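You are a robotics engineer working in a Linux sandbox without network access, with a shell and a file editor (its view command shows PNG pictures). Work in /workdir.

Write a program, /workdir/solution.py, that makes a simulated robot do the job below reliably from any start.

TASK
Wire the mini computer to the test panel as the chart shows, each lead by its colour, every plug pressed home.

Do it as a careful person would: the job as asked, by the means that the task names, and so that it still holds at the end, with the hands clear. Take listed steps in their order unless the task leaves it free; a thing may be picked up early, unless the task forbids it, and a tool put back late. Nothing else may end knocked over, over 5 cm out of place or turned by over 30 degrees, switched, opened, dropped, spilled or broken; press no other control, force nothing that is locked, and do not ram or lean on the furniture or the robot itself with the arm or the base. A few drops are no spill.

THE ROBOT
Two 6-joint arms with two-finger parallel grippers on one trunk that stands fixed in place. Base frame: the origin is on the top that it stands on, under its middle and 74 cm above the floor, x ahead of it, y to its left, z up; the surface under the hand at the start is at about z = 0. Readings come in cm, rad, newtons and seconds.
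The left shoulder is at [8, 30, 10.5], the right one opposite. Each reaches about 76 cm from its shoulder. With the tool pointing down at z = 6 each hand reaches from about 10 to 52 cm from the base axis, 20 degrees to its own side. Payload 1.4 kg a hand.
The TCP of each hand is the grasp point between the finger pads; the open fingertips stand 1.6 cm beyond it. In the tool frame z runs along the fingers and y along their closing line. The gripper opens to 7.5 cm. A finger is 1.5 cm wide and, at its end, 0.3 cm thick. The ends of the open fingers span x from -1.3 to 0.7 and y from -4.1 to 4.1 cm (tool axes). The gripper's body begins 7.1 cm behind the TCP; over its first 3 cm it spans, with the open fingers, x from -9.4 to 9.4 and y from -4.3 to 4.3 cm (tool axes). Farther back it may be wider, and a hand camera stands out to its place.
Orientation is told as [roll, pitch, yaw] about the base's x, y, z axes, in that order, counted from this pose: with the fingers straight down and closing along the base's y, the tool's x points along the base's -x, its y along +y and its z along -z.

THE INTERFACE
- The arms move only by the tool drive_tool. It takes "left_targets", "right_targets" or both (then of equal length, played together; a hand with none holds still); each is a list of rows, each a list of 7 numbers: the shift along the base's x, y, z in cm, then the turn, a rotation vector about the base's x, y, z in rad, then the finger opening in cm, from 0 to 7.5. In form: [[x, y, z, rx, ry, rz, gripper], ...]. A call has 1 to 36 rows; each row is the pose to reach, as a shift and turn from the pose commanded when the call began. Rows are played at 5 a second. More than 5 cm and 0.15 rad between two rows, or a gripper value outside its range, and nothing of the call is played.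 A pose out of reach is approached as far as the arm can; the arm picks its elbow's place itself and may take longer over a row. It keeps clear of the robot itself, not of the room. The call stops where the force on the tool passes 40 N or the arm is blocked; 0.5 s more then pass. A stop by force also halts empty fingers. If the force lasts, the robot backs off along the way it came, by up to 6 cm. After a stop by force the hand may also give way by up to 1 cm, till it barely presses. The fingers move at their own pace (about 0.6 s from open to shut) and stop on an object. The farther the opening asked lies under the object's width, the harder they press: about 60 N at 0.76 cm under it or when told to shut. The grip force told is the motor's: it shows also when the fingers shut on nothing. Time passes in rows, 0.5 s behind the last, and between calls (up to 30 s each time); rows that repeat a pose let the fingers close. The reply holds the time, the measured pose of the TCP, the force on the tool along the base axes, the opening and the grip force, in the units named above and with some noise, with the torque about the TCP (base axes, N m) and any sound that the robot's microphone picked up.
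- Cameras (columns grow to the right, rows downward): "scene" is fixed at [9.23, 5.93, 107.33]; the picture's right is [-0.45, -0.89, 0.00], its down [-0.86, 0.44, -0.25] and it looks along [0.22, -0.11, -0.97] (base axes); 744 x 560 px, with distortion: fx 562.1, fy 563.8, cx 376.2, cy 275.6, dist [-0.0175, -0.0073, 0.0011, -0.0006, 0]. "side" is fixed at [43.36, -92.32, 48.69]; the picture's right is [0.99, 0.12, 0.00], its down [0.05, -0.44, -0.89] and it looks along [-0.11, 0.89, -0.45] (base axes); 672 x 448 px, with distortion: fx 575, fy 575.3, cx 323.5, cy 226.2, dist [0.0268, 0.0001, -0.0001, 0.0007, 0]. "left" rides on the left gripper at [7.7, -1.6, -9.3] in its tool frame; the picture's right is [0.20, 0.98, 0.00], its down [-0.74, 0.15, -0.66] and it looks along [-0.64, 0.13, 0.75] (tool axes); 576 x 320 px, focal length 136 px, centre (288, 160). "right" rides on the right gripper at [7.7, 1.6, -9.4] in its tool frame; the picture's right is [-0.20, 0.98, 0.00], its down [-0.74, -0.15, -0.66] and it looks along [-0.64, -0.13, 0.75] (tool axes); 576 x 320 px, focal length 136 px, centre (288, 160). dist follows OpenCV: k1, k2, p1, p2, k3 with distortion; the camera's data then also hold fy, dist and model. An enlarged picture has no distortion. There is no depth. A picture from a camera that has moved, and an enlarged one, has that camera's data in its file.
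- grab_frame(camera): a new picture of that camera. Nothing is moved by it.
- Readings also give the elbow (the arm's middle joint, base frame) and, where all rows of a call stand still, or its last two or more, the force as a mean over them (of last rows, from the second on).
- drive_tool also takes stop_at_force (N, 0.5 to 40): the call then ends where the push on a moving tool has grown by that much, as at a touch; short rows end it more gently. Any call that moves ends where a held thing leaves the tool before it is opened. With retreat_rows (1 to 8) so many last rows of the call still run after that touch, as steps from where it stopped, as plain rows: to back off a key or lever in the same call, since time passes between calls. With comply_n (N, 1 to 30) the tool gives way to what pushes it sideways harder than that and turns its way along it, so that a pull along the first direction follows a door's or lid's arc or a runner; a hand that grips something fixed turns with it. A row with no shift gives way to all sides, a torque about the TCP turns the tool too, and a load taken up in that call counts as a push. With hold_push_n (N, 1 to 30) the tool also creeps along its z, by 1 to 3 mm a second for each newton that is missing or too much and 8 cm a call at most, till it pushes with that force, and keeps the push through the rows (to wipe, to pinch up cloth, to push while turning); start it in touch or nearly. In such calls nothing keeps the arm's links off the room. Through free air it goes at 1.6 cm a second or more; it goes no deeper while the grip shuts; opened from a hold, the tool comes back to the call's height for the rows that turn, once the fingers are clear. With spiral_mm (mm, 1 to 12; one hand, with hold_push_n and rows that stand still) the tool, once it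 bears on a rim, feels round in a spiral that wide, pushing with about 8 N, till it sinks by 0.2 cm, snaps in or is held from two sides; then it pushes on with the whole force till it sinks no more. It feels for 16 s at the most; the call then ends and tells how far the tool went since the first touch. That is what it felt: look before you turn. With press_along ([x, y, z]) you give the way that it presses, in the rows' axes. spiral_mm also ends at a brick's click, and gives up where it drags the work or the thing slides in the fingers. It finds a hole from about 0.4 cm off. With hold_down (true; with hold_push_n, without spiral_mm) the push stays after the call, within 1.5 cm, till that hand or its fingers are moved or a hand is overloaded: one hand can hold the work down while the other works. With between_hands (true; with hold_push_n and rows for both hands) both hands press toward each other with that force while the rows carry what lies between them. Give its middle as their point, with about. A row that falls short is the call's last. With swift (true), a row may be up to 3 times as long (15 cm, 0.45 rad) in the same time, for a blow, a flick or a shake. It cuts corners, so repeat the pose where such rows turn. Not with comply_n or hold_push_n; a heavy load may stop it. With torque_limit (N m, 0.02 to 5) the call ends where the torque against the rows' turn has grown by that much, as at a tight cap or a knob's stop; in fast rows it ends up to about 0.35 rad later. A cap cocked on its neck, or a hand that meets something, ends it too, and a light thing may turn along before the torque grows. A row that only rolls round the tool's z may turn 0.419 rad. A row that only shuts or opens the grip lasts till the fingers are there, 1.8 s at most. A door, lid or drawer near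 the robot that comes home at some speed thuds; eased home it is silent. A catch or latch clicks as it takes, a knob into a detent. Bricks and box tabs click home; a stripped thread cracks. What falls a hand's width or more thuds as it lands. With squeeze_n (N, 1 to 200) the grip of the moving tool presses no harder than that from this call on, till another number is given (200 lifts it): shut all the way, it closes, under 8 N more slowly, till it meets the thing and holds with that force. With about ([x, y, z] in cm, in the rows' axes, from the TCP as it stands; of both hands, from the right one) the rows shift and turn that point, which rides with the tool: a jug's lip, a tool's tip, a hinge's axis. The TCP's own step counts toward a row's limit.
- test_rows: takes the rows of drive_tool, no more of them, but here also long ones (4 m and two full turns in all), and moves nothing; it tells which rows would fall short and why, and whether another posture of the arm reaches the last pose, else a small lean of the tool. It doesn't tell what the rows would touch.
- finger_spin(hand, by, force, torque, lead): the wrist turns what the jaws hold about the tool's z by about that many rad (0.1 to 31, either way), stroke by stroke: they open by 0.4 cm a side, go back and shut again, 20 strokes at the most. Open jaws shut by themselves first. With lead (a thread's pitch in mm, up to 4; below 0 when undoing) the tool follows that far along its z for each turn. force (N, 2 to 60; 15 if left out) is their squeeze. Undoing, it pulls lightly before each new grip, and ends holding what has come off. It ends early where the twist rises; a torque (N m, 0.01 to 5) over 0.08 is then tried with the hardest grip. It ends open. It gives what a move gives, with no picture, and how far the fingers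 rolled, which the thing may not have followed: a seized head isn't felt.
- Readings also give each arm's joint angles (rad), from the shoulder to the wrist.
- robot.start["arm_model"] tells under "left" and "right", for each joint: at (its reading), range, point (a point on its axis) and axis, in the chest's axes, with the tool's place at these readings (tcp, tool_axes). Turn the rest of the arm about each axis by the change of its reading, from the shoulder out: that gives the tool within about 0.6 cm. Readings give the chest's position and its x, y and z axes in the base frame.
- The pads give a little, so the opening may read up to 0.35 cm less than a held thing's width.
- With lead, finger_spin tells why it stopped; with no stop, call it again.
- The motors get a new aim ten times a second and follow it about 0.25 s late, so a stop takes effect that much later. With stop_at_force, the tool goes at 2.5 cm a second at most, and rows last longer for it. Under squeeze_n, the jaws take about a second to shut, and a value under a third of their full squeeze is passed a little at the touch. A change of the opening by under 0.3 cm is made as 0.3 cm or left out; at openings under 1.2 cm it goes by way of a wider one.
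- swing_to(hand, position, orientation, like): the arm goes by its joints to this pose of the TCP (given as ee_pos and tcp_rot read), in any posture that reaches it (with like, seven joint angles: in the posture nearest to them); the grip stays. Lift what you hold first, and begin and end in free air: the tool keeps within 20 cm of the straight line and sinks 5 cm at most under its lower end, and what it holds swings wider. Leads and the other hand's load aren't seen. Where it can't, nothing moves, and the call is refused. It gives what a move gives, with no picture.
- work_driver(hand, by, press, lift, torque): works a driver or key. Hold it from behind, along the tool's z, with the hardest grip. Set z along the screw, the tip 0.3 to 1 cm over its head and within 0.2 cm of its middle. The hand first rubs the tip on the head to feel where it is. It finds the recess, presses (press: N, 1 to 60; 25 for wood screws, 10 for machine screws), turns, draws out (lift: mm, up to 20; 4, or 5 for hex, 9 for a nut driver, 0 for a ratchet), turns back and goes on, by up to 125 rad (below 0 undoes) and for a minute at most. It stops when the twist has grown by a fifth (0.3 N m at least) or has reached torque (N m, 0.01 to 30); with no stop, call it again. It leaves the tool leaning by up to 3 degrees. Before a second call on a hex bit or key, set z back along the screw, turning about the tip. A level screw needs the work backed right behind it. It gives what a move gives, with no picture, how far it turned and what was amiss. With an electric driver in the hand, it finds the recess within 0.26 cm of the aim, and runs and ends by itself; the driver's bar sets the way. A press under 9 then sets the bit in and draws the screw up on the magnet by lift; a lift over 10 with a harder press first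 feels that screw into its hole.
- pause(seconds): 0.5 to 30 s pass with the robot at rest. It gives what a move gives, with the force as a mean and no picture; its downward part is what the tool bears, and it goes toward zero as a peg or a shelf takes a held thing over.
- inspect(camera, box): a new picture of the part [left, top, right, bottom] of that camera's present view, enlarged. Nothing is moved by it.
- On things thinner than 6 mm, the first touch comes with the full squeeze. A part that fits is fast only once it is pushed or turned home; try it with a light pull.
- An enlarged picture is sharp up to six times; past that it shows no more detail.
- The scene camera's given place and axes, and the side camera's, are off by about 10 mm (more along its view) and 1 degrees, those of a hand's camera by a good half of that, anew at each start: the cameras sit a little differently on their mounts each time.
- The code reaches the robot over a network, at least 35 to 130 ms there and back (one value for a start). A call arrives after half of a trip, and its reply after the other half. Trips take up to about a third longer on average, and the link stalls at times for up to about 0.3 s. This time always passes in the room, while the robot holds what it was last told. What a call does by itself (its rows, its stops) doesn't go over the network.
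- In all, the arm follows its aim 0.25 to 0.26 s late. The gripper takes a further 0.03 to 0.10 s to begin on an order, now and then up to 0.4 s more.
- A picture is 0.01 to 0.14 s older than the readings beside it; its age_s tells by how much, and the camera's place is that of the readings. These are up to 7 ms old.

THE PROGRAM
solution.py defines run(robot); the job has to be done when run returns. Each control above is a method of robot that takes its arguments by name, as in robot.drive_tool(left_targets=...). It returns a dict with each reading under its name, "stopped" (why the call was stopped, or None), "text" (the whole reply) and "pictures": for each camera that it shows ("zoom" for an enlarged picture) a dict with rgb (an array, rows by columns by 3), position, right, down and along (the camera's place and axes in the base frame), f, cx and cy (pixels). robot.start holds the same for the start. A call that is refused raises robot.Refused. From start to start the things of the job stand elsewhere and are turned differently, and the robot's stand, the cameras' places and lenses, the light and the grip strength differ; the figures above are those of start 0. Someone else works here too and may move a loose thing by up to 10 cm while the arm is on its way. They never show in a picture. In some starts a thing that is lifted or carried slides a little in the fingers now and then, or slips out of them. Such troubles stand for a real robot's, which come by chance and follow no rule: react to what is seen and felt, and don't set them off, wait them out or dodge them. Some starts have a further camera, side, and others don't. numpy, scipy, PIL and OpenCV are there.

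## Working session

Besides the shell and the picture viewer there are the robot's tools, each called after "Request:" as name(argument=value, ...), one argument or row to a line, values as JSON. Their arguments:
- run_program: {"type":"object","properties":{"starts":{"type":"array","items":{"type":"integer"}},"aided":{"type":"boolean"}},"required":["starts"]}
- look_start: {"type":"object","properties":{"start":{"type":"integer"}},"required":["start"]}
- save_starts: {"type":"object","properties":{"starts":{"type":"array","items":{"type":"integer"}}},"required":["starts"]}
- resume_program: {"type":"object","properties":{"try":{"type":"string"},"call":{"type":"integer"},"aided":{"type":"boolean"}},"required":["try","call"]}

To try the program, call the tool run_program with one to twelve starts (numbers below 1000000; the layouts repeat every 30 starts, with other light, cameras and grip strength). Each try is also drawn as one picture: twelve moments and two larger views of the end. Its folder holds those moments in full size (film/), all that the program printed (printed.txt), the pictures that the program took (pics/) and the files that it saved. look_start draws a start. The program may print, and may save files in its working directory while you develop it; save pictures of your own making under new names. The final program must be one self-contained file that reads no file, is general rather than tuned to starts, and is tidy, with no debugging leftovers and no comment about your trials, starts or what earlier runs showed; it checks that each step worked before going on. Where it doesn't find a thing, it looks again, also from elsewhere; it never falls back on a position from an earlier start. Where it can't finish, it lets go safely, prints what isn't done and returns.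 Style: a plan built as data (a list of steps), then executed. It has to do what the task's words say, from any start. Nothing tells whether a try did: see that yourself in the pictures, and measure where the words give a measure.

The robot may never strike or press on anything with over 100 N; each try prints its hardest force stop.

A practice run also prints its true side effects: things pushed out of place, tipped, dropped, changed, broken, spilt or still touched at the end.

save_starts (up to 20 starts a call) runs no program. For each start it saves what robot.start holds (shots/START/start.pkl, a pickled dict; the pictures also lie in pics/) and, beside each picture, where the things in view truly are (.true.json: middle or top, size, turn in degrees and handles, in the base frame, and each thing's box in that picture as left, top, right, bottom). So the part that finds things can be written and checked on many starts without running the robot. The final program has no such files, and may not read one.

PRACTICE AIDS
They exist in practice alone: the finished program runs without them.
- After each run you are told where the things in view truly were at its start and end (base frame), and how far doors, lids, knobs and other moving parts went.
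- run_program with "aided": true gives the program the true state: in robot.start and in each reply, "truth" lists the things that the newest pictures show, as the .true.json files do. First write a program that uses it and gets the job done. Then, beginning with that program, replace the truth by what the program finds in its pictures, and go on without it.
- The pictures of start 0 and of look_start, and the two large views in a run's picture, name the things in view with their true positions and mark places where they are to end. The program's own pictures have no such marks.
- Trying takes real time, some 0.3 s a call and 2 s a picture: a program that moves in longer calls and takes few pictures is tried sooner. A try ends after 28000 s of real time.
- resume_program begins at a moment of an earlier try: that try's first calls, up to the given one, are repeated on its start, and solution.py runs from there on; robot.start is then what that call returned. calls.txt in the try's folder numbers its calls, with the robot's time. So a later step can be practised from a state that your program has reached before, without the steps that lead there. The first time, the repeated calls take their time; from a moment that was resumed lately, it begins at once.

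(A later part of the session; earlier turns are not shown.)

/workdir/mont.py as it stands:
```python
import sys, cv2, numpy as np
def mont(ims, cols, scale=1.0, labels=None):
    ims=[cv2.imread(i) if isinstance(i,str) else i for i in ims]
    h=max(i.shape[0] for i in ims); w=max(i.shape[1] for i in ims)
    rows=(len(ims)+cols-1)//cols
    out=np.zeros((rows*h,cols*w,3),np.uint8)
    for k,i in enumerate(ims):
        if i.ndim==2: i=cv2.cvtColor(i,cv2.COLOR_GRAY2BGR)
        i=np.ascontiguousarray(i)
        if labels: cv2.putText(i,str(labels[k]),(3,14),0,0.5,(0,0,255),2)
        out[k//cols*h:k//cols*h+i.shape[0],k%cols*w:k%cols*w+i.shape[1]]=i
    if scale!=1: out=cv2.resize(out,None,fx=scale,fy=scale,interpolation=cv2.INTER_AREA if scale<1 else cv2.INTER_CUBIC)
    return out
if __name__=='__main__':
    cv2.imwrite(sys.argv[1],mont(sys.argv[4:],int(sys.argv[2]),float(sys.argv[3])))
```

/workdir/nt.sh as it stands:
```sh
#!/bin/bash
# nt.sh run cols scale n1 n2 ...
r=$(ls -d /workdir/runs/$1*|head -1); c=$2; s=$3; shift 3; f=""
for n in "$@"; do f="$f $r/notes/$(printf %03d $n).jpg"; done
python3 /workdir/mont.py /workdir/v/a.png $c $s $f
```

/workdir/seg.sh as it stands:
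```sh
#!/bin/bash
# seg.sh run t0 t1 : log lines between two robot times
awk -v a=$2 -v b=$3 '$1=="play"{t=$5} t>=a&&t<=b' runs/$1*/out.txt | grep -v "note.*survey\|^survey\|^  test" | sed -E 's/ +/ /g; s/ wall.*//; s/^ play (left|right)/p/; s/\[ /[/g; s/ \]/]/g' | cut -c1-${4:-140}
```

```bash
cd /workdir && sed -n 262,358p src/f_hand.py
```

```text
            tool = spot @ grasp
            sight = np.linspace(apply(tool, HEEL), (tool @ inverse(self.in_camera))[:3, 3], 8)
            if (self.suits(tool, opening_for(width, grasp), margin) and not self.in_case(sight - [.4, 0, 0]).any()
                    and self.admits(above(tool, 9), raised(tool, -.3))):
                return grasp
        return None

    def hover(self, tool):
        for _ in range(3):
            if self.distance(above(tool, 1.9)) < .6 and abs((inverse(tool) @ self.pose)[1, 3]) < .25:
                return
            self.ease(above(tool, 1.9))

    def set_down(self, plug, spot, by_cord, grasp):
        """Takes a last look from close above and sets the open fingers on the mat; gives the true spot."""
        for _ in range(3):
            self.ease(above(spot @ grasp, 1.9))
            spot = self.sight(plug, spot, by_cord, 5., 1.4)
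            self.hover(spot @ grasp)
            self.ease(raised(spot @ grasp, -.25), learn=0)
            high = (self.pose - spot @ grasp)[2, 3]
            if high > .3: LOG('HIGH', high)  #dev
            if plug.glossy and not by_cord and .3 < high < .75:
                spot = raised(spot, high)
            elif high < .75:
                return spot
        raise Setback('the fingers do not get down beside the lead')

    def seize(self, plug, spot, by_cord, grasp, others):
        """Closes the fingers on a plug or its cord, by this grasp or a similar one of the others; gives the true spot."""
        width = CORD if by_cord else plug.width
        lay, top = self.lying.pop(plug.colour)
        beside = top.read(plug.room(top), apply(spot, [[0, side * (width / 2 + 1.3), 0] for side in (-1, 1)])).min()
        self.misses.append((plug.colour, spot[:3, 3]))
        self.patience[plug.colour] -= 1
        self.fresh, self.opening = False, opening_for(width, grasp)
        self.go(above(spot @ grasp, 9), above(spot @ grasp, 4.5))
        spot = self.sight(plug, raised(spot, np.median(self.floors)), by_cord, 3., 4.)
        grasp = self.choose(spot, width, [other for other in others if np.linalg.norm(difference(other, grasp)[3:]) < .65], .07)
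        if grasp is None:
            raise Setback('the lead is out of reach there')
        self.opening = opening_for(width, grasp)
        if beside > .9 and abs(grasp[2, 1]) < .1 and self.clears(spot @ grasp, self.opening + 1):
            self.opening += 1
        LOG('grasp', tool_angles(grasp[:3, :3]), beside, self.opening - width)  #dev
        spot = self.set_down(plug, spot, by_cord, grasp)
        self.grip(0.)
        if by_cord and self.gap < .16:
            self.let_go(width)
            self.ease(raised(spot @ grasp, -.7), learn=0)
            self.grip(0.)
        LOG('grip', self.gap - width, (inverse(spot @ grasp) @ self.pose)[:3, 3])  #dev
        least = .09 if by_cord else plug.height - .2
        most = width + (.14 if by_cord else .45 if self.on_edge else -.01) + width * abs(grasp[2, 1]) / 2
        if not least < self.gap < most:
            self.let_go(width)
            raise Setback('the fingers did not close on the lead alone')
        if not by_cord:
            lay = spot @ inverse(plug.underside)
        self.misses = [miss for miss in self.misses if miss[0] != plug.colour]
        self.load = plug, inverse(level([*lay[:2, 3], plug.height / 2], heading(lay))) @ self.pose
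        return spot

    def let_go(self, width=0.):
        self.load = None
        self.grip(min(max(self.gap, width) + GRIP_SLACK, 7.5))

    def bed_costs(self, beds, coming):
        """For each of these poses of the held plug: how crowded it is, how much it tangles the leads and how far it is."""
        plug, hold = self.load
        points = np.array([apply(bed, np.arange(-4.5, .6, 1.)[:, None] * [1, 0, 0]) for bed in beds])
        room = np.min([top.read(plug.room(top), points) for top in self.maps], (0, 2))
        moves = np.array([difference(bed @ hold, self.pose) for bed in beds])
        costs = (.08 * np.linalg.norm(moves[:, :2], axis=1) + .15 * np.abs(moves[:, 5]) * np.linalg.norm(hold[:2, 3])
                 + 3 * np.clip(2.2 - room, 0, None) - np.minimum(room, 3.5))
        share = np.linspace(0, 1, 15)[:, None]
        behind = [-4, 0, 0] - share * [24, 0, 0]
        courses = (np.array([apply(bed, behind) for bed in beds]) * (1 - share)
                   + apply(self.pose @ inverse(hold), behind) * share)
        for pose, _ in self.lying.values():
            costs += 1.5 * np.clip(2.5 - np.linalg.norm((courses - apply(pose, MIDDLE))[..., :2], axis=2).min(1), 0, None)
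        for earlier in [bed for colour, bed in self.beds if colour == plug.colour]:
            costs += 2.5 * np.exp([-np.sum((difference(bed, earlier) / [6, 6, 6, 1, 1, .6]) ** 2) for bed in beds])
        for colour in self.seated.union(coming):
            costs += 2 * np.clip(3.5 - self.off_cord(colour, points).min(1), 0, None)
            costs += self.side * (apply(inverse(self.device), points[:, 0])[:, 1] - self.face.places[self.sockets[colour]]) < 0
        if plug.colour in self.other.seated:
            anchor = (self.other.device @ self.other.face.socket(self.other.sockets[plug.colour]))[:3, 3]
            return costs + 5 * np.clip(np.linalg.norm(points[:, 0] - anchor, axis=1) - LEAD_SPAN, 0, None)
        return costs + .3 * np.clip(self.side * (points[:, 0, 1] - self.mouth(plug)[1, 3]) - 8, 0, None)

    def choose_bed(self, coming, grasps):
        """Where the tool has to go for its plug to lie free and in easy reach, also of these further grasps."""
        plug, hold = self.load
        beds = [level([self.device[0, 3] - back, self.side * y, plug.height / 2], self.side * yaw)
                for back in np.arange(6.5, 19, 1.5) for y in np.arange(12, 45, 2.) for yaw in (.35, .6, .85, 1.1, 1.35, 1.6)]
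        slack = frame([0, -self.side * max(0, np.linalg.norm(hold[:2, 3]) - 7) / 2, 0])
```

```bash
cd /workdir && python3 sm.py 051_start124 | cut -c1-900
```

```text
S2 
34 R green: 0.64(26.7 -25.8)-90 | grip -0.05 n5 | felt -0.249 | DONE | S2 
84 R white: 0.84(29.6 -38.2)-90 | grip -0.14 n14 | DONE | S2 
132 R black: 0.76(11.6 -32.0)-105 | SHIFT i14 c4.5 n20 | HIGH 0.397 | grip -0.54 n22 | !! the fingers did not close on the lead alone n22 
157 R black: 0.76(11.6 -32.0)-105 | S2 0.70(11.7 -31.9)-105 | SHIFT i10 c5.5 n25 | !! another cord lies along it n28 | S2 0.71(11.6 -32.0)-105 
177 R black: 0.71(11.6 -32.0)-105 | S8 0.72(11.7 -31.9)-105 | SHIFT far30 c8.7 n39 | grip -0.37 n41 | bed(25 -32)-92 c0.4 | S2 0.73(14.2 -19.8)-150 | SHIFT i6 c7.1 n44 | grip -0.37 n46 | bed(29 -30)-77 c1.0 | S1 0.72(28.0 -28.3)-90 | grip -0.03 n49 | felt -0.223 | DONE | S2 
305 R red: 0.86(14.1 -38.0)-105 | SHIFT i11 c4.4 n56 | grip -0.34 n58 | bed(25 -36)-92 c-2.4 | S2 0.79(17.9 -29.9)-135 | SHIFT i3 c1.8 n61 | grip -0.32 n63 | bed(28 -29)-49 c-1.3 | S1 0.78(29.7 -34.5)-59 | grip -0.14 n66 | DONE | S2 
406 R yellow: 0.80(19.4 -32.0)-90 | SHIFT i2 c2.2 n72 | grip -0.29 n74 | bed(26 -34)-77 c-2.8 | S1 0.78(26.9 -34.3)-68 | grip -0.11 n77 | DONE | S2 0.83(17.8 25.2)89 
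477 L white(room): 0.82(30.3 25.3)81 | SHIFT i1 c4.1 n89 | HIGH 0.45 | grip -0.29 n91 | bed(29 30)77 c-3.0 | S2 0.81(29.5 30.3)75 
506 L green(room): 0.77(34.5 35.9)81 | SHIFT i9 c3.2 n94 | grip -0.32 n96 | bed(27 38)77 c-2.0 | S2 0.75(32.4 32.8)45 
536 L green(room): 0.75(32.4 32.8)45 | SHIFT i6 c2.5 n99 | grip -0.34 n101 | bed(24 25)63 c-1.8 | S2 0.77(22.1 25.8)45 
566 L white: 0.81(29.4 30.3)75 | grip -0.12 n106 | DONE | S2 
610 L green: 0.74(22.1 25.8)45 | grip 0.04 n113 | STOP row 1 (left hand): the force on the tool passed its limit a | !! the fingers did not close on the lead alone n113 
628 L green: 0.74(22.1 25.8)45 | !! something holds the hand up n113 | !! something holds the hand up n113 | !! something holds the hand up n113 | !! something holds the hand up n113 | !! something holds the hand up n113 | !! something holds the hand up n113 | !! something holds the hand up n113
```

```bash
cd /workdir && ./seg.sh 051_start124 610 680 220; ls runs/051_start124* ; tail -20 runs/051_start124*/calls.txt | cut -c1-250
```

```text
p 5 t 610.6 at [21.04 27.33 12.41] err [1.04 0.57 0.41 1.24 -1.59 -1.18] F [1.9, -0.3, 1.3] gap 7.5
order green yellow black red
STEP left plug the green lead into VIDEO 610.6
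p 13 t 615.5 at [21.78 24.69 6.81] err [0.3 0.13 0.61 1.04 0.39 0.39] F [0.7, 0.8, 0.9] gap 3.7
 note 112 plug green 0.94 keep 98
roll 1.734
lying 0.869 [21.75 24.62 0.52] [0. 4.65 44.52]
grasp [0. -0.46 0.3] 0.514 1.596
p 13 t 618.9 at [21.79 24.08 4.63] err [0.49 0.23 0.21 1.43 -0.29 0.54] F [0.0, -1.0, -0.7] gap 3.7
 note 113 plug green 0.88 keep 99
roll 1.256
lying 0.848 [21.71 24.79 0.45] [0. 3.74 44.22]
p 11 t 621.8 at [21.58 24.09 4.35] err [0.6 0.25 0.33 1.35 -0.21 0.57] F [1.3, -0.5, -0.5] gap 3.7
p 13 t 625.0 at [21.21 24.24 2.04] err [0.42 0.45 0.32 1.93 0.14 0.19] F [-0.6, -0.4, 1.1] gap 3.7
p 4 t 626.5 at [21.31 24.27 2.06] err [0.52 0.48 0.34 2.21 0.14 -1.23] F [-1.2, 1.7, -0.1] gap 1.99
grip 0.04 [-0.14 0.13 0.23]
p 4 t 627.3 at [15.87 26.73 2.28] err [-4.92 2.94 0.56 6.92 13.53 -2.13] F [-4.6, 1.1, 4.0] gap 3.25
STOP stopped in row 1 (left hand): the force on the tool passed its limit at 40 N (the readings are from after the stop); the commanded pose is now the measured one
SETBACK the fingers did not close on the lead alone
p 4 t 628.6 at [21.53 24.01 9.76] err [3.74 -1.54 -0.42 -4.02 -9.29 0.19] F [-1.8, 0.2, -1.1] gap 3.28
STEP left plug the green lead into VIDEO 628.6
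p 11 t 631.4 at [34.63 25.95 12.91] err [3.51 -1.81 -0.09 -7.67 -2.04 4.83] F [-3.4, -0.3, -2.1] gap 7.45
SETBACK something holds the hand up
STEP left look at the loose plugs 631.4
p 2 t 632.4 at [34.63 25.94 12.92] err [3.51 -1.82 -0.08 -7.96 -2.12 4.14] F [-3.1, -1.2, -2.1] gap 7.45
SETBACK something holds the hand up
STEP left look at the loose plugs 632.4
p 2 t 633.3 at [34.64 25.95 12.92] err [3.52 -1.81 -0.08 -7.96 -2.12 4.14] F [-3.1, -1.6, -2.1] gap 7.45
SETBACK something holds the hand up
STEP left check the plugs 633.3
p 6 t 635.2 at [31.63 14.27 17.57] err [3.51 -1.73 -0.43 -9.33 -0.43 -0.65] F [1.9, -0.8, 0.9] gap 7.45
SETBACK something holds the hand up
STEP left check the plugs 635.2
p 2 t 636.1 at [31.65 14.28 17.57] err [3.53 -1.72 -0.43 -9.11 -0.54 -0.56] F [1.5, -0.5, 1.9] gap 7.45
SETBACK something holds the hand up
STEP left stand clear 636.1
p 7 t 638.1 at [29.36 30.2 12.6] err [3.36 -1.8 -0.4 -7.78 -2.21 4.65] F [-2.9, -0.7, -1.4] gap 7.45
SETBACK something holds the hand up
STEP left stand clear 638.1
p 2 t 639.0 at [29.32 30.22 12.61] err [3.32 -1.78 -0.39 -7.85 -2.09 4.54] F [-2.2, -0.3, -1.2] gap 7.45
SETBACK something holds the hand up
calls.txt
film
film.png
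keep
notes
out.txt
pics
printed.txt
solution.py
373 610.6 s drive_tool
374 610.6 s inspect
375 612.3 s test_rows
376 615.5 s drive_tool
377 615.6 s inspect
378 615.7 s test_rows
379 618.9 s drive_tool
380 618.9 s inspect
381 621.8 s drive_tool
382 625.0 s drive_tool
383 626.5 s drive_tool
384 627.3 s drive_tool
385 628.6 s drive_tool
386 631.4 s drive_tool
387 632.4 s drive_tool
388 633.3 s drive_tool
389 635.2 s drive_tool
390 636.1 s drive_tool
391 638.1 s drive_tool
392 639.0 s drive_tool
```

```bash
cd /workdir && python3 sm.py 051_start116 | cut -c1-1500; echo; python3 sm.py 051_start130 | cut -c1-1200
```

```text
S4 
41 R black: 0.56(31.8 -29.0)-90 | SHIFT i0 c1.1 n6 | grip -0.06 n8 | bed(19 -15)-34 c-0.7 | S2 0.57(18.0 -15.9)-59 | grip -0.03 n12 | DONE | S3 
124 R green: 0.80(26.8 -30.3)-83 | grip -0.05 n21 | felt -0.246 | DONE | S3 
182 R white: 0.83(21.8 -42.0)-90 | grip -0.12 n31 | felt -0.246 | DONE | S3 
233 R yellow: 0.84(13.2 -43.7)-90 | SHIFT i20 c7.9 n39 | HIGH 0.942 | HIGH 0.952 | HIGH 0.952 | !! the fingers do not get down beside the lead n43 
259 R yellow: 0.84(13.2 -43.7)-90 | S8 0.85(13.3 -43.7)-90 | SHIFT far33 c9.6 n54 | HIGH 0.618 | grip -0.28 n56 | bed(25 -40)-92 c-2.4 | S2 0.86(15.9 -32.0)-120 | SHIFT i1 c1.9 n59 | HIGH 0.792 | HIGH 0.802 | HIGH 0.782 | !! the fingers do not get down beside the lead n63 | S3 0.85(15.8 -32.0)-120 
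344 R red: 0.85(11.0 -25.4)-83 | SHIFT i4 c2.7 n67 | STOP unreach | HIGH 1.022 | HIGH 1.032 | HIGH 1.032 | !! the fingers do not get down beside the lead n71 
372 R red: 0.85(11.0 -25.4)-83 | S3 0.86(11.0 -25.4)-83 | SHIFT i7 c3.1 n75 | HIGH 0.688 | grip -0.28 n77 | bed(26 -36)-77 c-2.0 | S2 0.77(18.0 -26.7)-150 | SHIFT i2 c1.5 n80 | grip -0.46 n82 | !! the fingers did not close on the lead alone n82 | S2 0.79(18.0 -27.0)-143 
438 R red: 0.79(18.0 -27.0)-143 | SHIFT i5 c2.6 n85 | grip -0.46 n87 | !! the fingers did not close on the lead alone n87 
459 R red: 0.79(18.0 -27.0)-143 | S2 0.79(17.8 -26.8)-150 | SHIFT i14 c4.5 n90 | grip -0.46 n92 | !! the fingers did not close on the lead alone n92 | S2 0.71(18.4 -25.8)-150 
492 R red: 0.71(18.4 -25.8)-150 | SHIFT i13 c4.2 n95 | grip -0.46 n97 | !! the fingers did not close on the lead alone n97 
514 R red: 0.71(18.4 -25.8)-150 | S2 0.65(19.0 -25.0)-158 | SHIFT i15 c4.8 n100 | grip -0.44 n102 | bed(25 -40)-92 c1.3 | S2 0.75(21.5 -24.3)-171 | SHIFT i1 c1.6 n105 | grip -0.36 n107 | bed(28 -41)-63 c-0.2 | S1 0.84(28.2 -39.4)-90 | grip -0.12 n110 | DONE | S2 
631 R yellow: 0.84(15.9 -33.4)-113 | SHIFT i9 c3.4 n116 | HIGH 0.305 | grip -0.33 n118 | bed(25 -40)-92 c-1.9 | S2 0.80(19.5 -34.7)-128 | SHIFT i9 c3.6 n121 | grip -0.46 n123 | !! the fingers did not close on the lead alone n123 
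685 R yellow: 0.80(19.5 -34.7)-128 | S1 0.68(20.8 -36.2)-120 | grip -0.31 n127 | ONSIDE | bed(25 -11)-34 c3.1 | S3 0.86(23.8 -11.9)-36 | HIGH 0.31 | grip 0.29 n132 | ONSIDE | !! the fingers did not close on the cord n132 | S3 0.86(22.9 -12.9)-45 
756 R yellow: 0.86(22.9 -12.9)-45 | grip 0.29 n137 | ONSIDE | !! the fingers did not close on the cord n137 
780 R yellow: 0.86(22.9 -12.9)-45 | S3 0.87(22.7 -13.0)-51 | grip 0.29 n142 | ONSIDE | !! the fingers did not close on the cord n142 | S3 0.86(22.6 -13.0)-51 
818 R yellow: 0.86(22.6 -13.0)-51 | grip 0.29 n147 | ONSIDE | bed(28 -11)-34 c4.8 | S3 0.61(25.1 -8.4)-21 | grip -0.31 n152 | ONSIDE | !! the fingers did not close on the cord n152 
891 R yellow: 0.61(25.1 -8.4)-21 | S3 0.57(22.8 -6.8)-6 | grip -0.31 n157 | ONSIDE | !! the fingers did not close on the cord n157 | S3 0.63(21.5 -6.4)6 
928 R yellow: 0.63(21.5 -6.4)6 | grip -0.31 n163 | ONSIDE | !! the fingers did not close on the cord n163 
954 R yellow: 0.63(21.5 -6.4)6 | S8 0.48(19.3 -6.8)21 | !! the lead is not where it was n174 | S8 0.44(19.2 -6.8)21 
992 R yellow: 0.44(19.2 -6.8)21 | SHIFT i1 c1.2 n183 | grip -0.38 n185 | bed(28 -41)-49 c0.3 | S1 0.74(28.9 -41.3)-21 | grip -0.31 n189 | ONSIDE | STOP row 19 (right hand): the arm was blocked (forearm on someth | !! stopped in row 19 (right hand): the arm was blocked  n189 
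1050 R yellow: 0.74(28.9 -41.3)-21 | S4 0.77(16.4 12.5)89 
1078 L white: 0.84(25.5 20.6)81 | HIGH 0.35 | grip -0.12 n216 | DONE | S2 
1127 L yellow: 0.67(17.1 12.8)89 | SHIFT i3 c2.4 n222 | grip -0.36 n224 | bed(28 19)63 c3.7 | S1 0.75(28.4 18.8)66 | grip -0.31 n228 | ONSIDE | STOP row 3 (left hand): the force on the tool passed its limit a | bed(28 15)34 c6.8 | S2 0.77(28.5 18.8)-21 | grip -0.1 n232 | DONE | S2 
1244 L black: 0.70(31.4 31.3)68 | grip -0.06 n239 | felt -0.276 | DONE | S2 
1293 L red: 0.86(18.5 23.7)83 | SHIFT i2 c1.5 n246 | grip -0.36 n248 | bed(28 17)49 c-0.5 | S1 0.77(28.5 17.7)51 | grip -0.12 n251 | felt 0.245 | DONE | S2 
1394 L green: 0.77(24.7 30.1)89 | grip -0.08 n263 | DONE

S4 
43 R white: 0.84(33.0 -31.8)-90 | SHIFT i0 c2.5 n6 | grip -0.06 n9 | bed(24 -17)-49 c1.7 | S2 0.82(23.7 -18.6)-51 | grip -0.13 n14 | DONE | S2 
117 R black: 0.66(19.4 -27.7)-90 | SHIFT i1 c1.6 n20 | grip -0.16 n22 | bed(24 -28)-77 c-0.7 | S1 0.67(24.8 -28.4)-75 | grip -0.03 n25 | DONE | S2 
192 R green: 0.80(28.4 -30.4)-90 | grip -0.06 n32 | DONE | S2 
238 R red: 0.80(12.2 -27.2)-111 | SHIFT i4 c2.7 n38 | grip -0.35 n40 | bed(25 -32)-92 c-2.1 | S1 0.80(24.5 -31.6)-90 | grip -0.1 n43 | DONE | S2 
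316 R yellow: 0.83(17.4 -39.8)-81 | SHIFT i14 c5.2 n49 | grip -0.54 n51 | !! the fingers did not close on the lead alone n51 
342 R yellow: 0.83(17.4 -39.8)-81 | S2 0.83(17.4 -39.9)-81 | SHIFT i17 c5.6 n54 | grip -0.38 n56 | STOP row 6 (right hand): the held thing left the tool; the comma | !! stopped in row 6 (right hand): the held thing left t n56 | S2 0.84(17.2 -39.2)-90 
372 R yellow: 0.84(17.2 -39.2)-90 | SHIFT i11 c4.4 n59 | grip -0.32 n61 | bed(26 -36)-77 c-2.6 | S1 0.74(21.4 -32.7)-105 | grip -0.3 n65 | ONSIDE | bed(25 -11)-34 c11.6 | S8 0.76(23.2 -11.5)-83 | SHIFT far11 c3.8 n76 | HIGH 0.456 | grip -0.35 n78 | bed none | S3 0.81(22.7 -10.0)-90 | SHIFT i12 c4.0 n82 | HIGH 0.376 | grip -0.38 n84 | bed(27 -11)-49 c14.9 | S3 0.77(22.5 -10.1)-83 | SHIFT far13 c4.5 n88 | grip -0.35 n90 | bed(25 -36)-92 c1.6 | S2 0.76(20.4 -13.9)45 | SHIFT far12 c4.0 n93 | grip -0.28 n95 | bed(28 -39)-49 c2.6 | S2 0.84(20.9 -17.7)29 | SHIFT i1 c1.6 n98 | grip -0.32 n100 | bed(27 -34)-77 c8.7 | S2 0.80(30.5 -33.6)-68 | !! the plug does not come within reach n103 
625 R yellow: 0.80(30.5 -33.6)-68 | SHIFT i5 c2.2 n104 | grip -0.25 n107 | bed(29 -42)-92 c9.1 | S1 0.84(23.2 -39.1)-113 | grip -0.11 n110 | DONE | S8 
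722 L white: 0.82(31.2 32.5)75 | grip -0.13 n130 | DONE | S8 
781 L green: 0.84(26.0 35.0)89 | grip -0.06 n143 | felt -0.223 | DONE | S8 
845 L black: 0.75(21.8 29.8)83 | grip -0.06 n157 | DONE | S8 
905 L yellow: | !! no part of the lead is seen within reach n169 
905 L yellow: | S8 | !! no part of the lead is seen within reach n177 | S8 
933 L red: | !! no part of the lead is seen within reach n185 
933 L red: | S8 | !! no part of the lead is seen within reach n193 | S8 
962 L yellow: | !! no part of the lead is seen within reach n201 
962 L yellow: | S8 | !! no part of the lead is seen within reach n209 | S8 
991 L red: | !! no part of the lead is seen within reach n217 
991 L red: | S8 | !! no part of the lead is seen within reach n225 | S8 
1019 L yellow: | !! no part of the lead is seen within reach n233 
1019 L yellow: | S8 | !! no part of the lead is seen within reach n241 | S8 
1048 L red: | !! no part of the lead is seen within reach n249 
1048 L red: | S8 | !! no part of the lead is seen within reach n257 
1064 L green(reseat): | RESEAT green True 
1093 L white(reseat): | RESEAT white True
```

```bash
cd /workdir && ./nt.sh 051_start124 2 0.8 112 113 && cat runs/051_start124*/printed.txt | tail -5 | cut -c1-300
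```

```text
The left hand was to check the plugs, but: something holds the hand up
The left hand was to check the plugs, but: something holds the hand up
The left hand was to stand clear, but: something holds the hand up
The left hand was to stand clear, but: something holds the hand up
Not done: the black lead is not home in POWER; the green lead is not home in VIDEO; the red lead is not home in USB A; the yellow lead is not home in LAN
```

View /workdir/v/a.png

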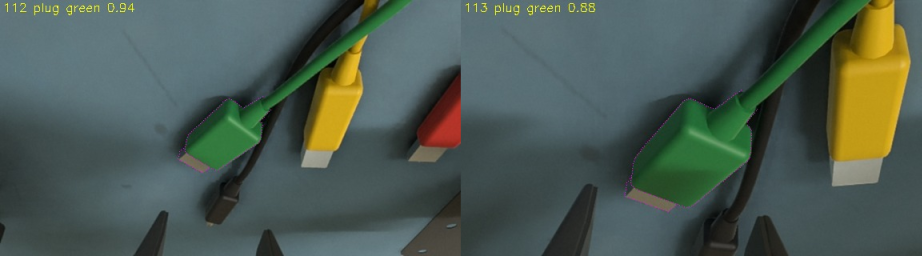

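```bash
cd /workdir && ./seg.sh 051_start116 726 760 170; grep -h "^neck" runs/0[45]*/out.txt | awk '{printf "%s ", $2}'
```

```text
p 10 t 726.0 at [22.93 -11.04 6.75] err [0.27 -0. 0.55 -0.14 -0.11 0.12] F [0.7, -0.2, 1.5] gap 2.73
 note 131 plug yellow 0.99 keep 119
roll -41.041
lying 0.857 [24.35 -12.15 0.38] [0. 1.36 -33.69]
grasp [0. -0.46 0.] 0.0 1.3
p 13 t 729.8 at [23.92 -12.27 4.07] err [0.36 -0.12 -0.03 -0.78 -0.69 0.13] F [0.2, 0.0, 0.2] gap 2.73
 note 132 plug yellow 0.95 keep 120
roll -41.281
lying 0.804 [24.4 -12.15 0.24] [0. 1.55 -33.87]
p 11 t 733.4 at [23.73 -11.77 3.94] err [0.36 -0.06 0.01 -0.76 -0.76 0.01] F [0.0, -0.7, 0.0] gap 2.73
p 13 t 736.5 at [23.82 -11.64 2.28] err [0.51 -0.03 0.55 -0.58 -1.53 0.48] F [-1.1, -1.0, 3.6] gap 2.73
HIGH 0.31
p 4 t 738.1 at [23.75 -11.77 2.3] err [0.44 -0.16 0.57 -0.88 -1.32 0.43] F [-0.8, -0.8, 2.9] gap 1.74
grip 0.29 [-0.3 -0.05 -0.23]
ONSIDE
p 4 t 739.7 at [23.93 -11.49 2.32] err [0.62 0.12 0.59 -0.22 -1.91 0.32] F [0.3, 0.1, 3.7] gap 3.04
p 13 t 742.9 at [21.14 -10.9 2.44] err [0.29 -0.01 0.16 -0.97 0.11 -0.35] F [1.2, 1.8, 0.6] gap 3.04
p 11 t 745.7 at [20.94 -10.89 2.35] err [0.39 -0.03 0.18 -0.46 -0.85 -0.42] F [-0.3, -2.1, 0.3] gap 3.04
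p 4 t 747.2 at [20.93 -10.88 2.34] err [0.38 -0.02 0.17 -0.46 -0.85 -0.42] F [0.9, 0.1, -0.8] gap 0.0
neck 0.0
SETBACK the fingers did not close on the cord
p 4 t 748.8 at [20.93 -10.88 2.34] err [0.38 -0.02 0.17 -0.46 -0.85 -0.42] F [-0.3, -0.1, 0.7] gap 1.3
p 4 t 750.2 at [18.44 -14.39 8.75] err [0.31 0.13 -0.5 -0.34 -0.39 -0.01] F [1.8, -1.3, -1.9] gap 1.3
STEP right look at the loose plugs 750.2
p 13 t 753.3 at [31.3 -33.07 12.97] err [0.2 -0.03 -0.03 -0.92 -1.3 -0.92] F [-2.8, 0.5, -2.0] gap 7.49
p 5 t 755.0 at [20.69 -32.29 12.18] err [0.69 -0.25 0.18 -0.77 -1.2 0.91] F [2.0, 1.1, -0.1] gap 7.49
p 5 t 756.8 at [19.51 -19.26 12.09] err [0.51 -0.22 0.09 -1.02 -1. 1.1] F [1.3, 0.5, 1.5] gap 7.49
order yellow
STEP right plug the yellow lead into TEST NET 756.8
0.2 0.17 0.2 0.14 0.11 0.25 0.2 0.24 0.14 0.0 0.0 0.0 0.0 0.0 0.0 0.0 0.0 0.0 0.0 0.0 0.18 1.12 0.0 1.12 0.13 0.18 
```

```bash
cd /workdir && ./nt.sh 051_start116 3 0.75 43 63 71 82 127 132 137 152 189
```

```text
(no output)
```

View /workdir/v/a.png

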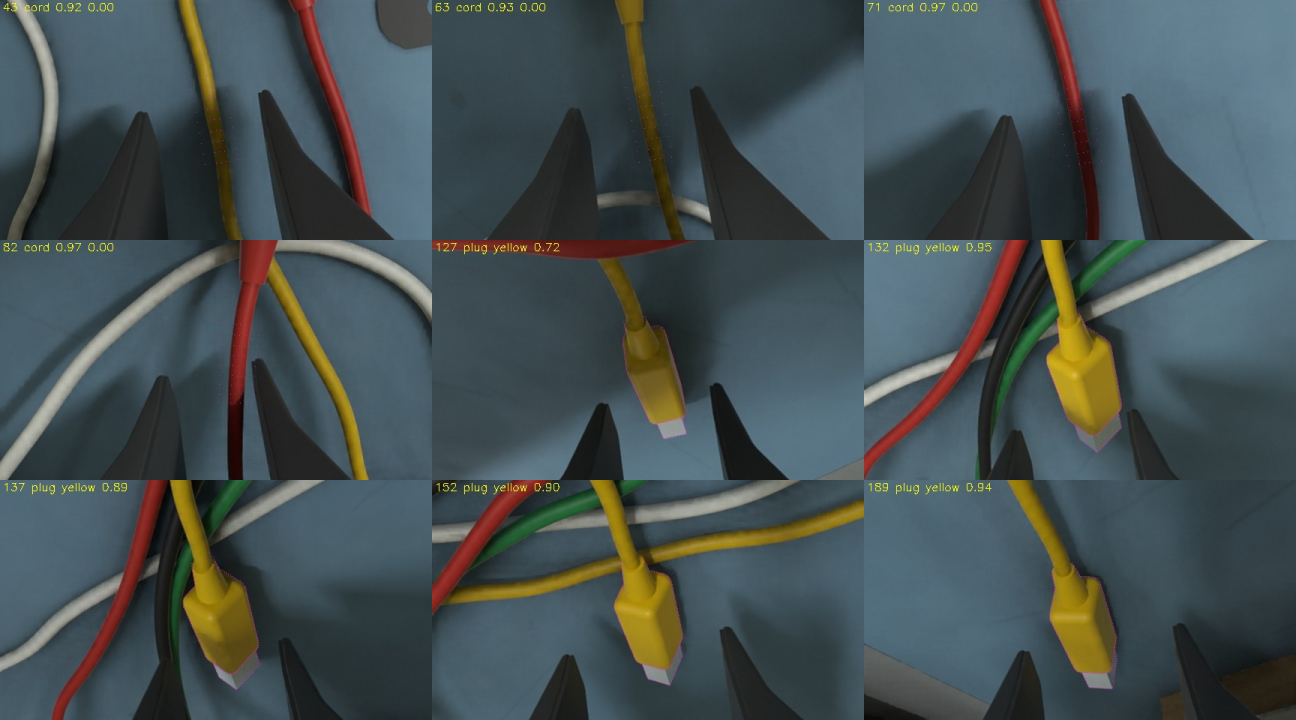

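```bash
cd /workdir && for r in runs/04[4-9]_* runs/05*; do [ -f $r/out.txt ] || continue; n=$(grep -c ONSIDE $r/out.txt); [ $n -gt 0 ] && echo "$(basename $r): $(grep -E "^(ONSIDE|neck|sweep|DONE|roll|STEP)" $r/out.txt | awk '/^STEP/{if($3=="plug")c=substr($2,1,1) "-" $5; next} /^roll/{r=$2;next} /^ONSIDE/{printf "[%s r%d", c, r; on=1; next} /^neck/{printf " n%s",$2;next} /^sweep/{printf " s%s",$2;next} /^DONE/{if(on)printf " DONE-%s] ",$2; on=0}')"; done; ls -d runs/04[4-9]_* runs/05* | wc -l; cat xp_roll.py | head -60
```

```text
045_start62: [ r2[ r3 n0.2 s16[ r46 n0.14 s16[ r53 n0.11 s16 DONE-yellow] 
046_start62: [r-yellow r-37[r-yellow r43 n0.25 s16[r-yellow r2 n0.2 s16 DONE-yellow] 
047_start108: [l-white r0 DONE-white] 
048_start114: [l-yellow r-68 DONE-yellow] 
048_start118: [r-white r-1 n0.24 s16[r-white r0 n0.14 s16 DONE-black] [l-white r1[l-white r2 n0.0[l-white r2 n0.0[l-white r2 n0.0[l-white r2 n0.0[l-white r2 n0.0[l-white r2 n0.0 DONE-green] [l-white r2[l-white r3 n0.0[l-white r2 n0.0 DONE-red] [l-white r0 DONE-white] 
051_start116: [r-yellow r-1[r-yellow r-41 n0.0[r-yellow r-43 n0.0[r-yellow r-51 n0.0[r-yellow r-49 n0.18 s16[r-yellow r-61 n1.12[r-yellow r-53 n0.0[r-yellow r-54 n1.12[r-yellow r-75 n0.13 s15 DONE-white] [l-yellow r-6 n0.18 s16 DONE-yellow] 
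051_start130: [r-yellow r3 DONE-yellow] 
051_start131: [r-black r42 DONE-black] 
42
import sys; sys.path.insert(0,'/workdir')
from xp import *
def run(robot):
    H=setup(robot,62,['black','green','white'])
    plug=PLUGS['yellow']
    truth(H)
    for k in range(5):
        try:
            H.survey(['yellow'],2)
            ok=H.pick(plug)
            LOG('TEST pick',ok,H.gap)
            if ok: H.insert(plug); break
            if H.fresh: H.shift(plug)
        except Setback as s:
            LOG('SETBACK',s); H.recover()
        truth(H)
```

```bash
cd /workdir && cat src/c_plug.py
```

```text
# ---------------------------------------------------------------- the plugs

BODY_LENGTH, BOOT_LENGTH, CORD = 3.1, 1.1, .54
MIDDLE = np.array([-BODY_LENGTH / 2, 0, 0])


def disc(x, radius):
    angles = np.arange(32) * np.pi / 16
    return np.c_[np.full(32, x), radius * np.cos(angles), radius * np.sin(angles)]


class Plug:
    """A plug's shape. Its frame lies in the front of the body, x towards the tip and z up."""

    def __init__(self, colour, width, height, tip):
        self.colour, self.width, self.height, self.tip_length = colour, width, height, tip[0]
        self.glossy = colour == 'black'         # its sides mirror the mat, so its outline tells little of its distance
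        self.underside = frame([-1.95, 0, -height / 2])     # the spot under it where it is pinched
        self.on_side = Plug(colour, height, width, (tip[0], tip[2], tip[1])) if width > height else None
        signs = np.array([[i, j, k] for i in (-1, 1) for j in (-1, 1) for k in (-1, 1)], float)
        corner = unit(np.array([c for c in np.ndindex(5, 5, 5) if max(c) == 4 and sum(c) % 2 == 0], float))
        rounded = np.array([BODY_LENGTH, width, height]) / 2 + min(.25, .18 * width) * (corner - 1)
        body = (rounded * signs[:, None]).reshape(-1, 3)
        metal = np.r_[disc(0, tip[1] / 2), disc(tip[0], tip[1] / 2)] if width == height else (signs + [1, 0, 0]) * tip / 2
        rear = -BODY_LENGTH - BOOT_LENGTH
        self.parts = [body - [BODY_LENGTH / 2, 0, 0], metal, np.r_[disc(-BODY_LENGTH, .42), disc(rear, CORD / 2)],
                      np.r_[disc(rear, CORD / 2), disc(rear - 1.5, CORD / 2)]]

    def likeness(self, view):
        """How much each pixel looks like this lead."""
        red, green, blue = view.shades
        grey = np.clip(np.minimum.reduce([(red - blue - .06) / .26, (1 - red + blue) / .25,
                                          (.25 - green + (red + blue) / 2) / .15]), 0, 1)
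        if self.colour == 'white':
            pale = grey * np.clip((red + .75) / .3, 0, 1)
            wide = np.clip((cv2.blur(pale, (int(.45 * view.focal),) * 2) - .3) / .25, 0, 1)
            own = pale * np.maximum((red - .15 * wide) / .45, .75 * (1 - wide))
        else:
            own = {'black': np.minimum(grey, (-blue - .35) / .4),
                   'red': (red - green - .3) / .8,
                   'green': np.minimum((green - (red + blue) / 2 - .1) / .5, (green - red + .25) / .35),
                   'yellow': np.minimum(((red + green) / 2 - blue - .6) / .8, (1 - red + green) / .3)}[self.colour]
        return np.clip(own, 0, 1)

    def outline(self, view, pose, step):
        behind = inverse(pose)[0, 3] < 0
        columns = outline(view, self.parts, pose, step, [[2, 3] if behind else [1, 2], [0], [0, 3], []])
        return [column[columns[0] < 3] for column in columns]

    def fit(self, view, guess, prior, reaches):
        """The plug's pose in the camera, from its edges, and the share of the body's outline that agrees."""
        red, _, blue = view.shades
        own, off_mat = self.likeness(view), np.clip((red - blue) / .35, 0, 1)
        if self.glossy:
            own = (own + np.clip((-blue - .3) / .7, 0, 1)) / 2
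        middle = frame(MIDDLE)
        pose, share = guess, 0.
        for reach in reaches:
            part, points, pixels, normals = self.outline(view, pose, 3)
            seen, found = pixels.copy(), np.zeros(len(pixels), bool)
            for like, chosen in ((own, part != 1), (off_mat, part == 1)):
                seen[chosen], found[chosen] = find_edges(view, like, pixels[chosen], normals[chosen], reach)
            if found.sum() < 10:
                return guess, 0.

            def moved(x):
                return guess @ middle @ twist(x) @ inverse(middle)

            x, misfit, _ = solve(lambda x: ((view.project(apply(moved(x), points[found])) - seen[found])
                                            * normals[found]).sum(1) / .7, prior)
            pose = moved(x)
            share = ((np.abs(misfit) < 1.2) & (part[found] != 1)).sum() / max((part != 1).sum(), 1)
        return pose, share

    def note(self, view, pose, share):  #dev
        NOTE('plug %s %.2f' % (self.colour, share), view, self.outline(view, pose, 3)[2])  #dev

    def match(self, top, own, place, yaws, heights, reach=2.2):
        """The best match in an overhead view, of a plug lying near this place: score and pose."""
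        cell = (top.pose[2, 3] - self.height / 2) / top.focal
        half = int(6.5 / cell)
        spot = np.round(top.project(apply(inverse(top.pose), [*place, self.height / 2]))).astype(int)
        blank = View(np.zeros((2 * half + 1, 2 * half + 1, 3)), top.focal, top.centre - spot + half, top.pose)
        slack = int(reach / cell)
        size = (2 * (half + slack) + 1,) * 2
        signed = np.pad((2 * own - 1) * (top.hidden < .5), 1).astype(np.float32)
        window = cv2.getRectSubPix(signed, size, tuple(spot + 1.))
        best = (-1., None)
        for z in heights:
            scale = (top.pose[2, 3] - z) / (top.pose[2, 3] - self.height / 2)
            centre = top.pose[:3, 3] + scale * (np.array([*place, self.height / 2]) - top.pose[:3, 3])
            for yaw in yaws:
                pose = level(centre, yaw) @ frame(-MIDDLE)
                masks = np.zeros((4, *blank.hidden.shape), np.uint8)
                for mask, points in zip(masks, self.parts):
                    corners = hull(blank, apply(inverse(top.pose) @ pose, points))[1]
                    corners -= .5 * unit(corners - corners.mean(0))
                    cv2.fillConvexPoly(mask, np.round(corners * 8).astype(np.int32), 1, shift=3)
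                solid = masks[0] | masks[2]
                away = cv2.distanceTransform(1 - solid, cv2.DIST_L2, 3) * cell
                free = cv2.distanceTransform(1 - (masks[1] | masks[3]), cv2.DIST_L2, 3) * cell
                rim = (away > 0) & (away < .5) & (free > .15)
                tail = masks[3] > solid
                kernel = .45 * solid / solid.sum() + .05 * tail / max(tail.sum(), 1) - .5 * rim / rim.sum()
                _, score, _, at = cv2.minMaxLoc(cv2.matchTemplate(window, kernel.astype(np.float32), cv2.TM_CCORR))
                if score > best[0]:
                    shift = (np.array(at) - slack) * [1, -1] * cell * scale
                    best = score, frame([*shift, 0]) @ pose
        return best

    def either_way(self, examine):
        """How sure the better finding is, of the plug lying flat or on its side, and its pose as if it lay flat."""
        sure, pose = examine(self)
        if sure < .75 and self.on_side:
            other, turned = examine(self.on_side)
            if .9 * other > sure:
                return .9 * other, turned @ frame([0, 0, (self.height - self.width) / 2])
        return sure, pose

    def search(self, view, top, side):
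        """Plugs of this colour in a view and its overhead picture: how sure each is, and its pose.

        A plug is about as wide at both ends; its cord tells its rear, which is mostly towards the middle of the bench.
        """
        cell = (top.pose[2, 3] - self.height / 2) / top.focal
        own = self.likeness(top) * (top.hidden < .5)
        blobs = cv2.GaussianBlur(own, (0, 0), .45 / cell) - cv2.GaussianBlur(own, (0, 0), 1.6 / cell)
        mat, ring = np.maximum(top.bare(), .3 * top.hidden), disc(0, 3.2)[:, ::-1]

        def weigh(shape, yaw):
            score, pose = shape.match(top, own, place, yaw + np.array([-.12, 0, .12]), [shape.height / 2])
            share = shape.fit(view, inverse(view.pose) @ pose, [1, 1, 1, .03, .03, .1], (4, 3, 2))[1]
            cord = np.interp(len(self.trace(top, pose)), [2, 4, 16], [.8, .9, 1])
            return score * min(1, share / .85) * cord * (.9 if np.sin(yaw) * side < -.5 else 1), pose

        def examine(shape):
            score, pose = shape.match(top, own, place, np.arange(24) * np.pi / 12, [shape.height / 2])
            if score < .45:
                return 0., pose
            return max((weigh(shape, heading(pose) + flip) for flip in (0, np.pi)), key=lambda finding: finding[0])

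        for _ in range(8):
            _, strength, _, pixel = cv2.minMaxLoc(blobs)
            if strength < .2:
                return
            cv2.circle(blobs, pixel, int(3 / cell), 0, -1)
            place = top.pose[:2, 3] + (pixel - top.centre) * [cell, -cell]
            if top.read(mat, ring + [*place, 0]).mean() > .25:
                yield self.either_way(examine)

    def lowest(self, pose):
        return apply(pose, np.concatenate(self.parts[:2]))[:, 2].min()

    def tilted(self, view, pose, roll, pitch):
        """The pose of a plug that is seen at the same place and rests on the same ground, but rolled and nose down."""
        turned = pose @ frame(MIDDLE, turn([0, pitch, 0]) @ turn([roll, 0, 0])) @ frame(-MIDDLE)
        sight = view.pose[:3, 3] - apply(pose, MIDDLE)
        return frame(sight * (self.lowest(pose) - self.lowest(turned)) / sight[2]) @ turned

    def refind(self, view, spot, reach):
        """From a close view: how sure it is that the plug lies within reach of the spot, and its pose."""
        guess, yaws = spot @ inverse(self.underside), heading(spot) + np.arange(-3, 4) * .1
        middle, eye = apply(guess, MIDDLE), view.pose[:3, 3]
        place = (middle + (middle - eye) * (middle[2] - self.height / 2) / (eye[2] - middle[2]))[:2]
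        top = view.overhead(place - 7 - reach, place + 7 + reach, self.height / 2, .08)

        def settle(guess, loose):
            pose, share = self.fit(view, inverse(view.pose) @ guess, [1, 1, *loose, .1], (8, 6, 4, 3, 2, 2))
            return share, view.pose @ pose

        share, free, firm = 0., [1, .05, .05], [.005, .003, .003]
        if not self.glossy:
            score, guess = self.match(top, self.likeness(top), place, yaws, self.height / 2 + np.arange(-.4, .9, .4), reach)
            share, pose = settle(guess, free)
        if share < .76:             # a poorer fit is no guide to height and tilt
            ground = self.lowest(spot @ inverse(self.underside))
            score, guess = self.match(top, self.likeness(top), place, yaws, [ground + self.height / 2], reach)
            share, pose = settle(guess, firm)
        if share < .6:              # its cord may hold it up askew
            askew, tilted = max((settle(self.tilted(view, guess, roll, pitch), firm if self.glossy else [.3, .1, .05])
                                 for roll in (0, .4, -.4, .75, -.75) for pitch in (0, .15, .3, .45)), key=lambda fit: fit[0])
            if askew > max(share + .15, .45 if self.glossy else .6):
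                share, pose = askew, tilted
        if share < .4 and self.glossy:
            share, pose = settle(guess, free)
        self.note(view, inverse(view.pose) @ pose, share)  #dev
        self.raw = pose, share, score  #dev
        return max(score * min(1, share / .7), share - .35), pose

    def overhung(self, view, spot):
        """How clearly another cord runs over the plug at a spot, and so nearly along it that the fingers would catch it."""
        foreign = np.where(view.hidden < .5, (1 - view.bare()) * (self.likeness(view) < .4), np.float32(.5))
        strip = np.array([[x, y, 0] for y in (0, -.6, .6) for x in np.linspace(-2.5, 2.5, 11)])
        options = [spot @ level([0, 0, z], yaw) @ frame([0, y, 0])
                   for z in (1.5, 2.2, 2.9) for yaw in np.arange(-7, 8) * .15 for y in np.arange(-.8, .9, .2)]
        values = view.read(foreign, np.array([apply(option, strip) for option in options]))
        return (values[:, :11].mean(1) - values[:, 11:].mean(1)).max()

    def trace(self, top, pose):
        """Spots on the mat under this plug's cord, a centimetre apart from the boot on, each heading for the plug."""
        own = cv2.GaussianBlur(np.where(top.hidden < .5, self.likeness(top), np.float32(.1)), (0, 0), 1.5)
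        spot = level([*apply(pose, [-BODY_LENGTH - BOOT_LENGTH, 0, 0])[:2], 0], heading(pose))
        ahead, bends, spots, lost = np.arange(.5, 2.1, .25)[:, None] * [-1, 0, 0], np.arange(-6, 7) * .08, [], 0
        while len(spots) < 32 and lost < 4:
            options = [spot @ level([0, 0, 0], bend) for bend in bends]
            scores = top.read(own, np.array([apply(option, ahead + [0, 0, CORD / 2]) for option in options])).mean(1)
            spot = options[np.argmax(scores - .2 * bends ** 2)] @ frame([-1, 0, 0])
            spots.append(spot)
            lost = lost + 1 if scores.max() < .15 else 0
        return spots[:len(spots) - lost]

    def lies_over(self, other, top, pose):
        """Whether this lead lies across the cord of the other plug, which has this pose in an overhead picture."""
        steps = [[x, 0, CORD / 2] for x in np.arange(0, 1, .2)]
        points = np.reshape([apply(spot, steps) for spot in [pose] + other.trace(top, pose)[:16]], (-1, 3))
        return (top.read(self.likeness(top) - other.likeness(top) - top.hidden, points) > .5).any()

    def strangers(self, view):
        """How much more each pixel looks like another lead than like this one."""
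        return np.max([plug.likeness(view) for plug in PLUGS.values() if plug is not self], 0) - self.likeness(view)

    def refind_cord(self, view, spot, reach):
        """From a close view: how sure it is that the cord runs past near the spot, whether alone, and the spot under it."""
        own = np.where(view.hidden < .5, self.likeness(view), np.float32(.3))
        speck = np.ones((int(.17 * view.focal / np.linalg.norm((view.pose - spot)[:3, 3])),) * 2, np.uint8)
        foreign = cv2.morphologyEx(np.float32(self.strangers(view) - view.hidden > .4), cv2.MORPH_OPEN, speck)
        strip = np.array([[x, y, CORD / 2] for y in (-.15, 0, .15, -.5, .5) for x in np.linspace(-1.3, 1.3, 9)])
        patch = np.array([[x, y, CORD / 2] for x in np.linspace(-1.2, 1.2, 9) for y in np.linspace(-.8, .8, 17)])
        findings = []
        for along in (0, -1.5, 1.5, -3, 3) if reach > 3 else (0,):
            options = [spot @ level([along, y, 0], yaw) for y in np.arange(-reach, reach, .04) for yaw in np.arange(-6, 7) * .07]
            points = np.array([apply(option, strip) for option in options])
            values, on_mat = view.read(own, points), view.read(view.bare(), points[:, 27:]).mean(1)
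            scores = (values[:, :27].mean(1) - .5 * values[:, 27:].mean(1)) * np.minimum(3 * on_mat, 1)
            best = options[scores.argmax()]
            crowded = view.read(foreign, apply(best, patch)).reshape(9, -1).max(1).mean()
            NOTE('cord %.2f %.2f' % (scores.max(), crowded), view, view.project(apply(inverse(view.pose) @ best, strip)))  #dev
            findings.append((scores.max(), crowded < .5, best))
            if crowded < .2 and scores.max() > (.7 if along else .5):
                return findings[-1]
        return findings[0]

    def room(self, top):
        """For each pixel of an overhead picture, how far it is to anything on the mat but this lead."""
        square = np.ones((3, 3), np.uint8)
        fringe = cv2.dilate(cv2.erode(self.likeness(top), square), square, iterations=3)
        busy = (top.bare() < .5) & (fringe < .4)
        if not self.glossy:
            busy |= self.strangers(top) > .4
        busy = cv2.morphologyEx(np.uint8(busy & (top.hidden < .5)), cv2.MORPH_OPEN, square)
        return cv2.distanceTransform(1 - busy, cv2.DIST_L2, 3) * np.float32(top.pose[2, 3] / top.focal)

    def rests_on(self, other, view, pose):
        """The share of the other plug's top that this lead covers."""
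        grid = np.array([[x, y * (other.width - .5), other.height / 2]
                         for x in np.linspace(-2.8, -.3, 9) for y in np.linspace(-.5, .5, 7)])
        return (view.read(self.likeness(view) - other.likeness(view) - view.hidden, apply(pose, grid)) > .4).mean()

    def stretches(self, top):
        """Spots under pieces of this cord that have bare mat on both sides, wherever an overhead picture shows them."""
        cell = (top.pose[2, 3] - CORD / 2) / top.focal
        own, mat = self.likeness(top) * (top.hidden < .5), top.bare() * (top.hidden < .5)
        own[cv2.dilate(self.strangers(top), np.ones((5, 5), np.uint8)) > .75] = 0
        pixels = 2 * np.argwhere(cv2.blur(own, (3, 3))[::2, ::2] > .5)[:30000, ::-1]
        if not len(pixels):
            return []
        places = np.c_[top.pose[:2, 3] + (pixels - top.centre) * [cell, -cell], np.zeros(len(pixels))]
        strip = np.array([[x, y, CORD / 2] for y in (0, -.8, .8) for x in np.linspace(-1.5, 1.5, 7)])
        yaws, scores, spots = np.arange(18) * np.pi / 18, np.zeros((18, len(places))), []
        for row, yaw in zip(scores, yaws):
            points = places[:, None] + strip @ turn([0, 0, yaw]).T
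            row[:] = top.read(own, points[:, :7]).mean(1) + top.read(mat, points[:, 7:]).mean(1) - 1
        while scores.max() > .6:
            way, i = np.unravel_index(scores.argmax(), scores.shape)
            spots.append(level(places[i], yaws[way]))
            scores[:, np.linalg.norm(places - places[i], axis=1) < 2] = 0
        return spots


PLUGS = {plug.colour: plug for plug in (
    Plug('black', 1.15, 1.15, (.92, .55, .55)),
    Plug('green', 1.95, 1.1, (.9, 1.4, .45)),
    Plug('red', 1.6, 1., (1.1, 1.2, .45)),
    Plug('white', 1.6, 1., (1.1, 1.2, .45)),
    Plug('yellow', 1.45, 1.2, (1.2, 1.16, .8)))}
```

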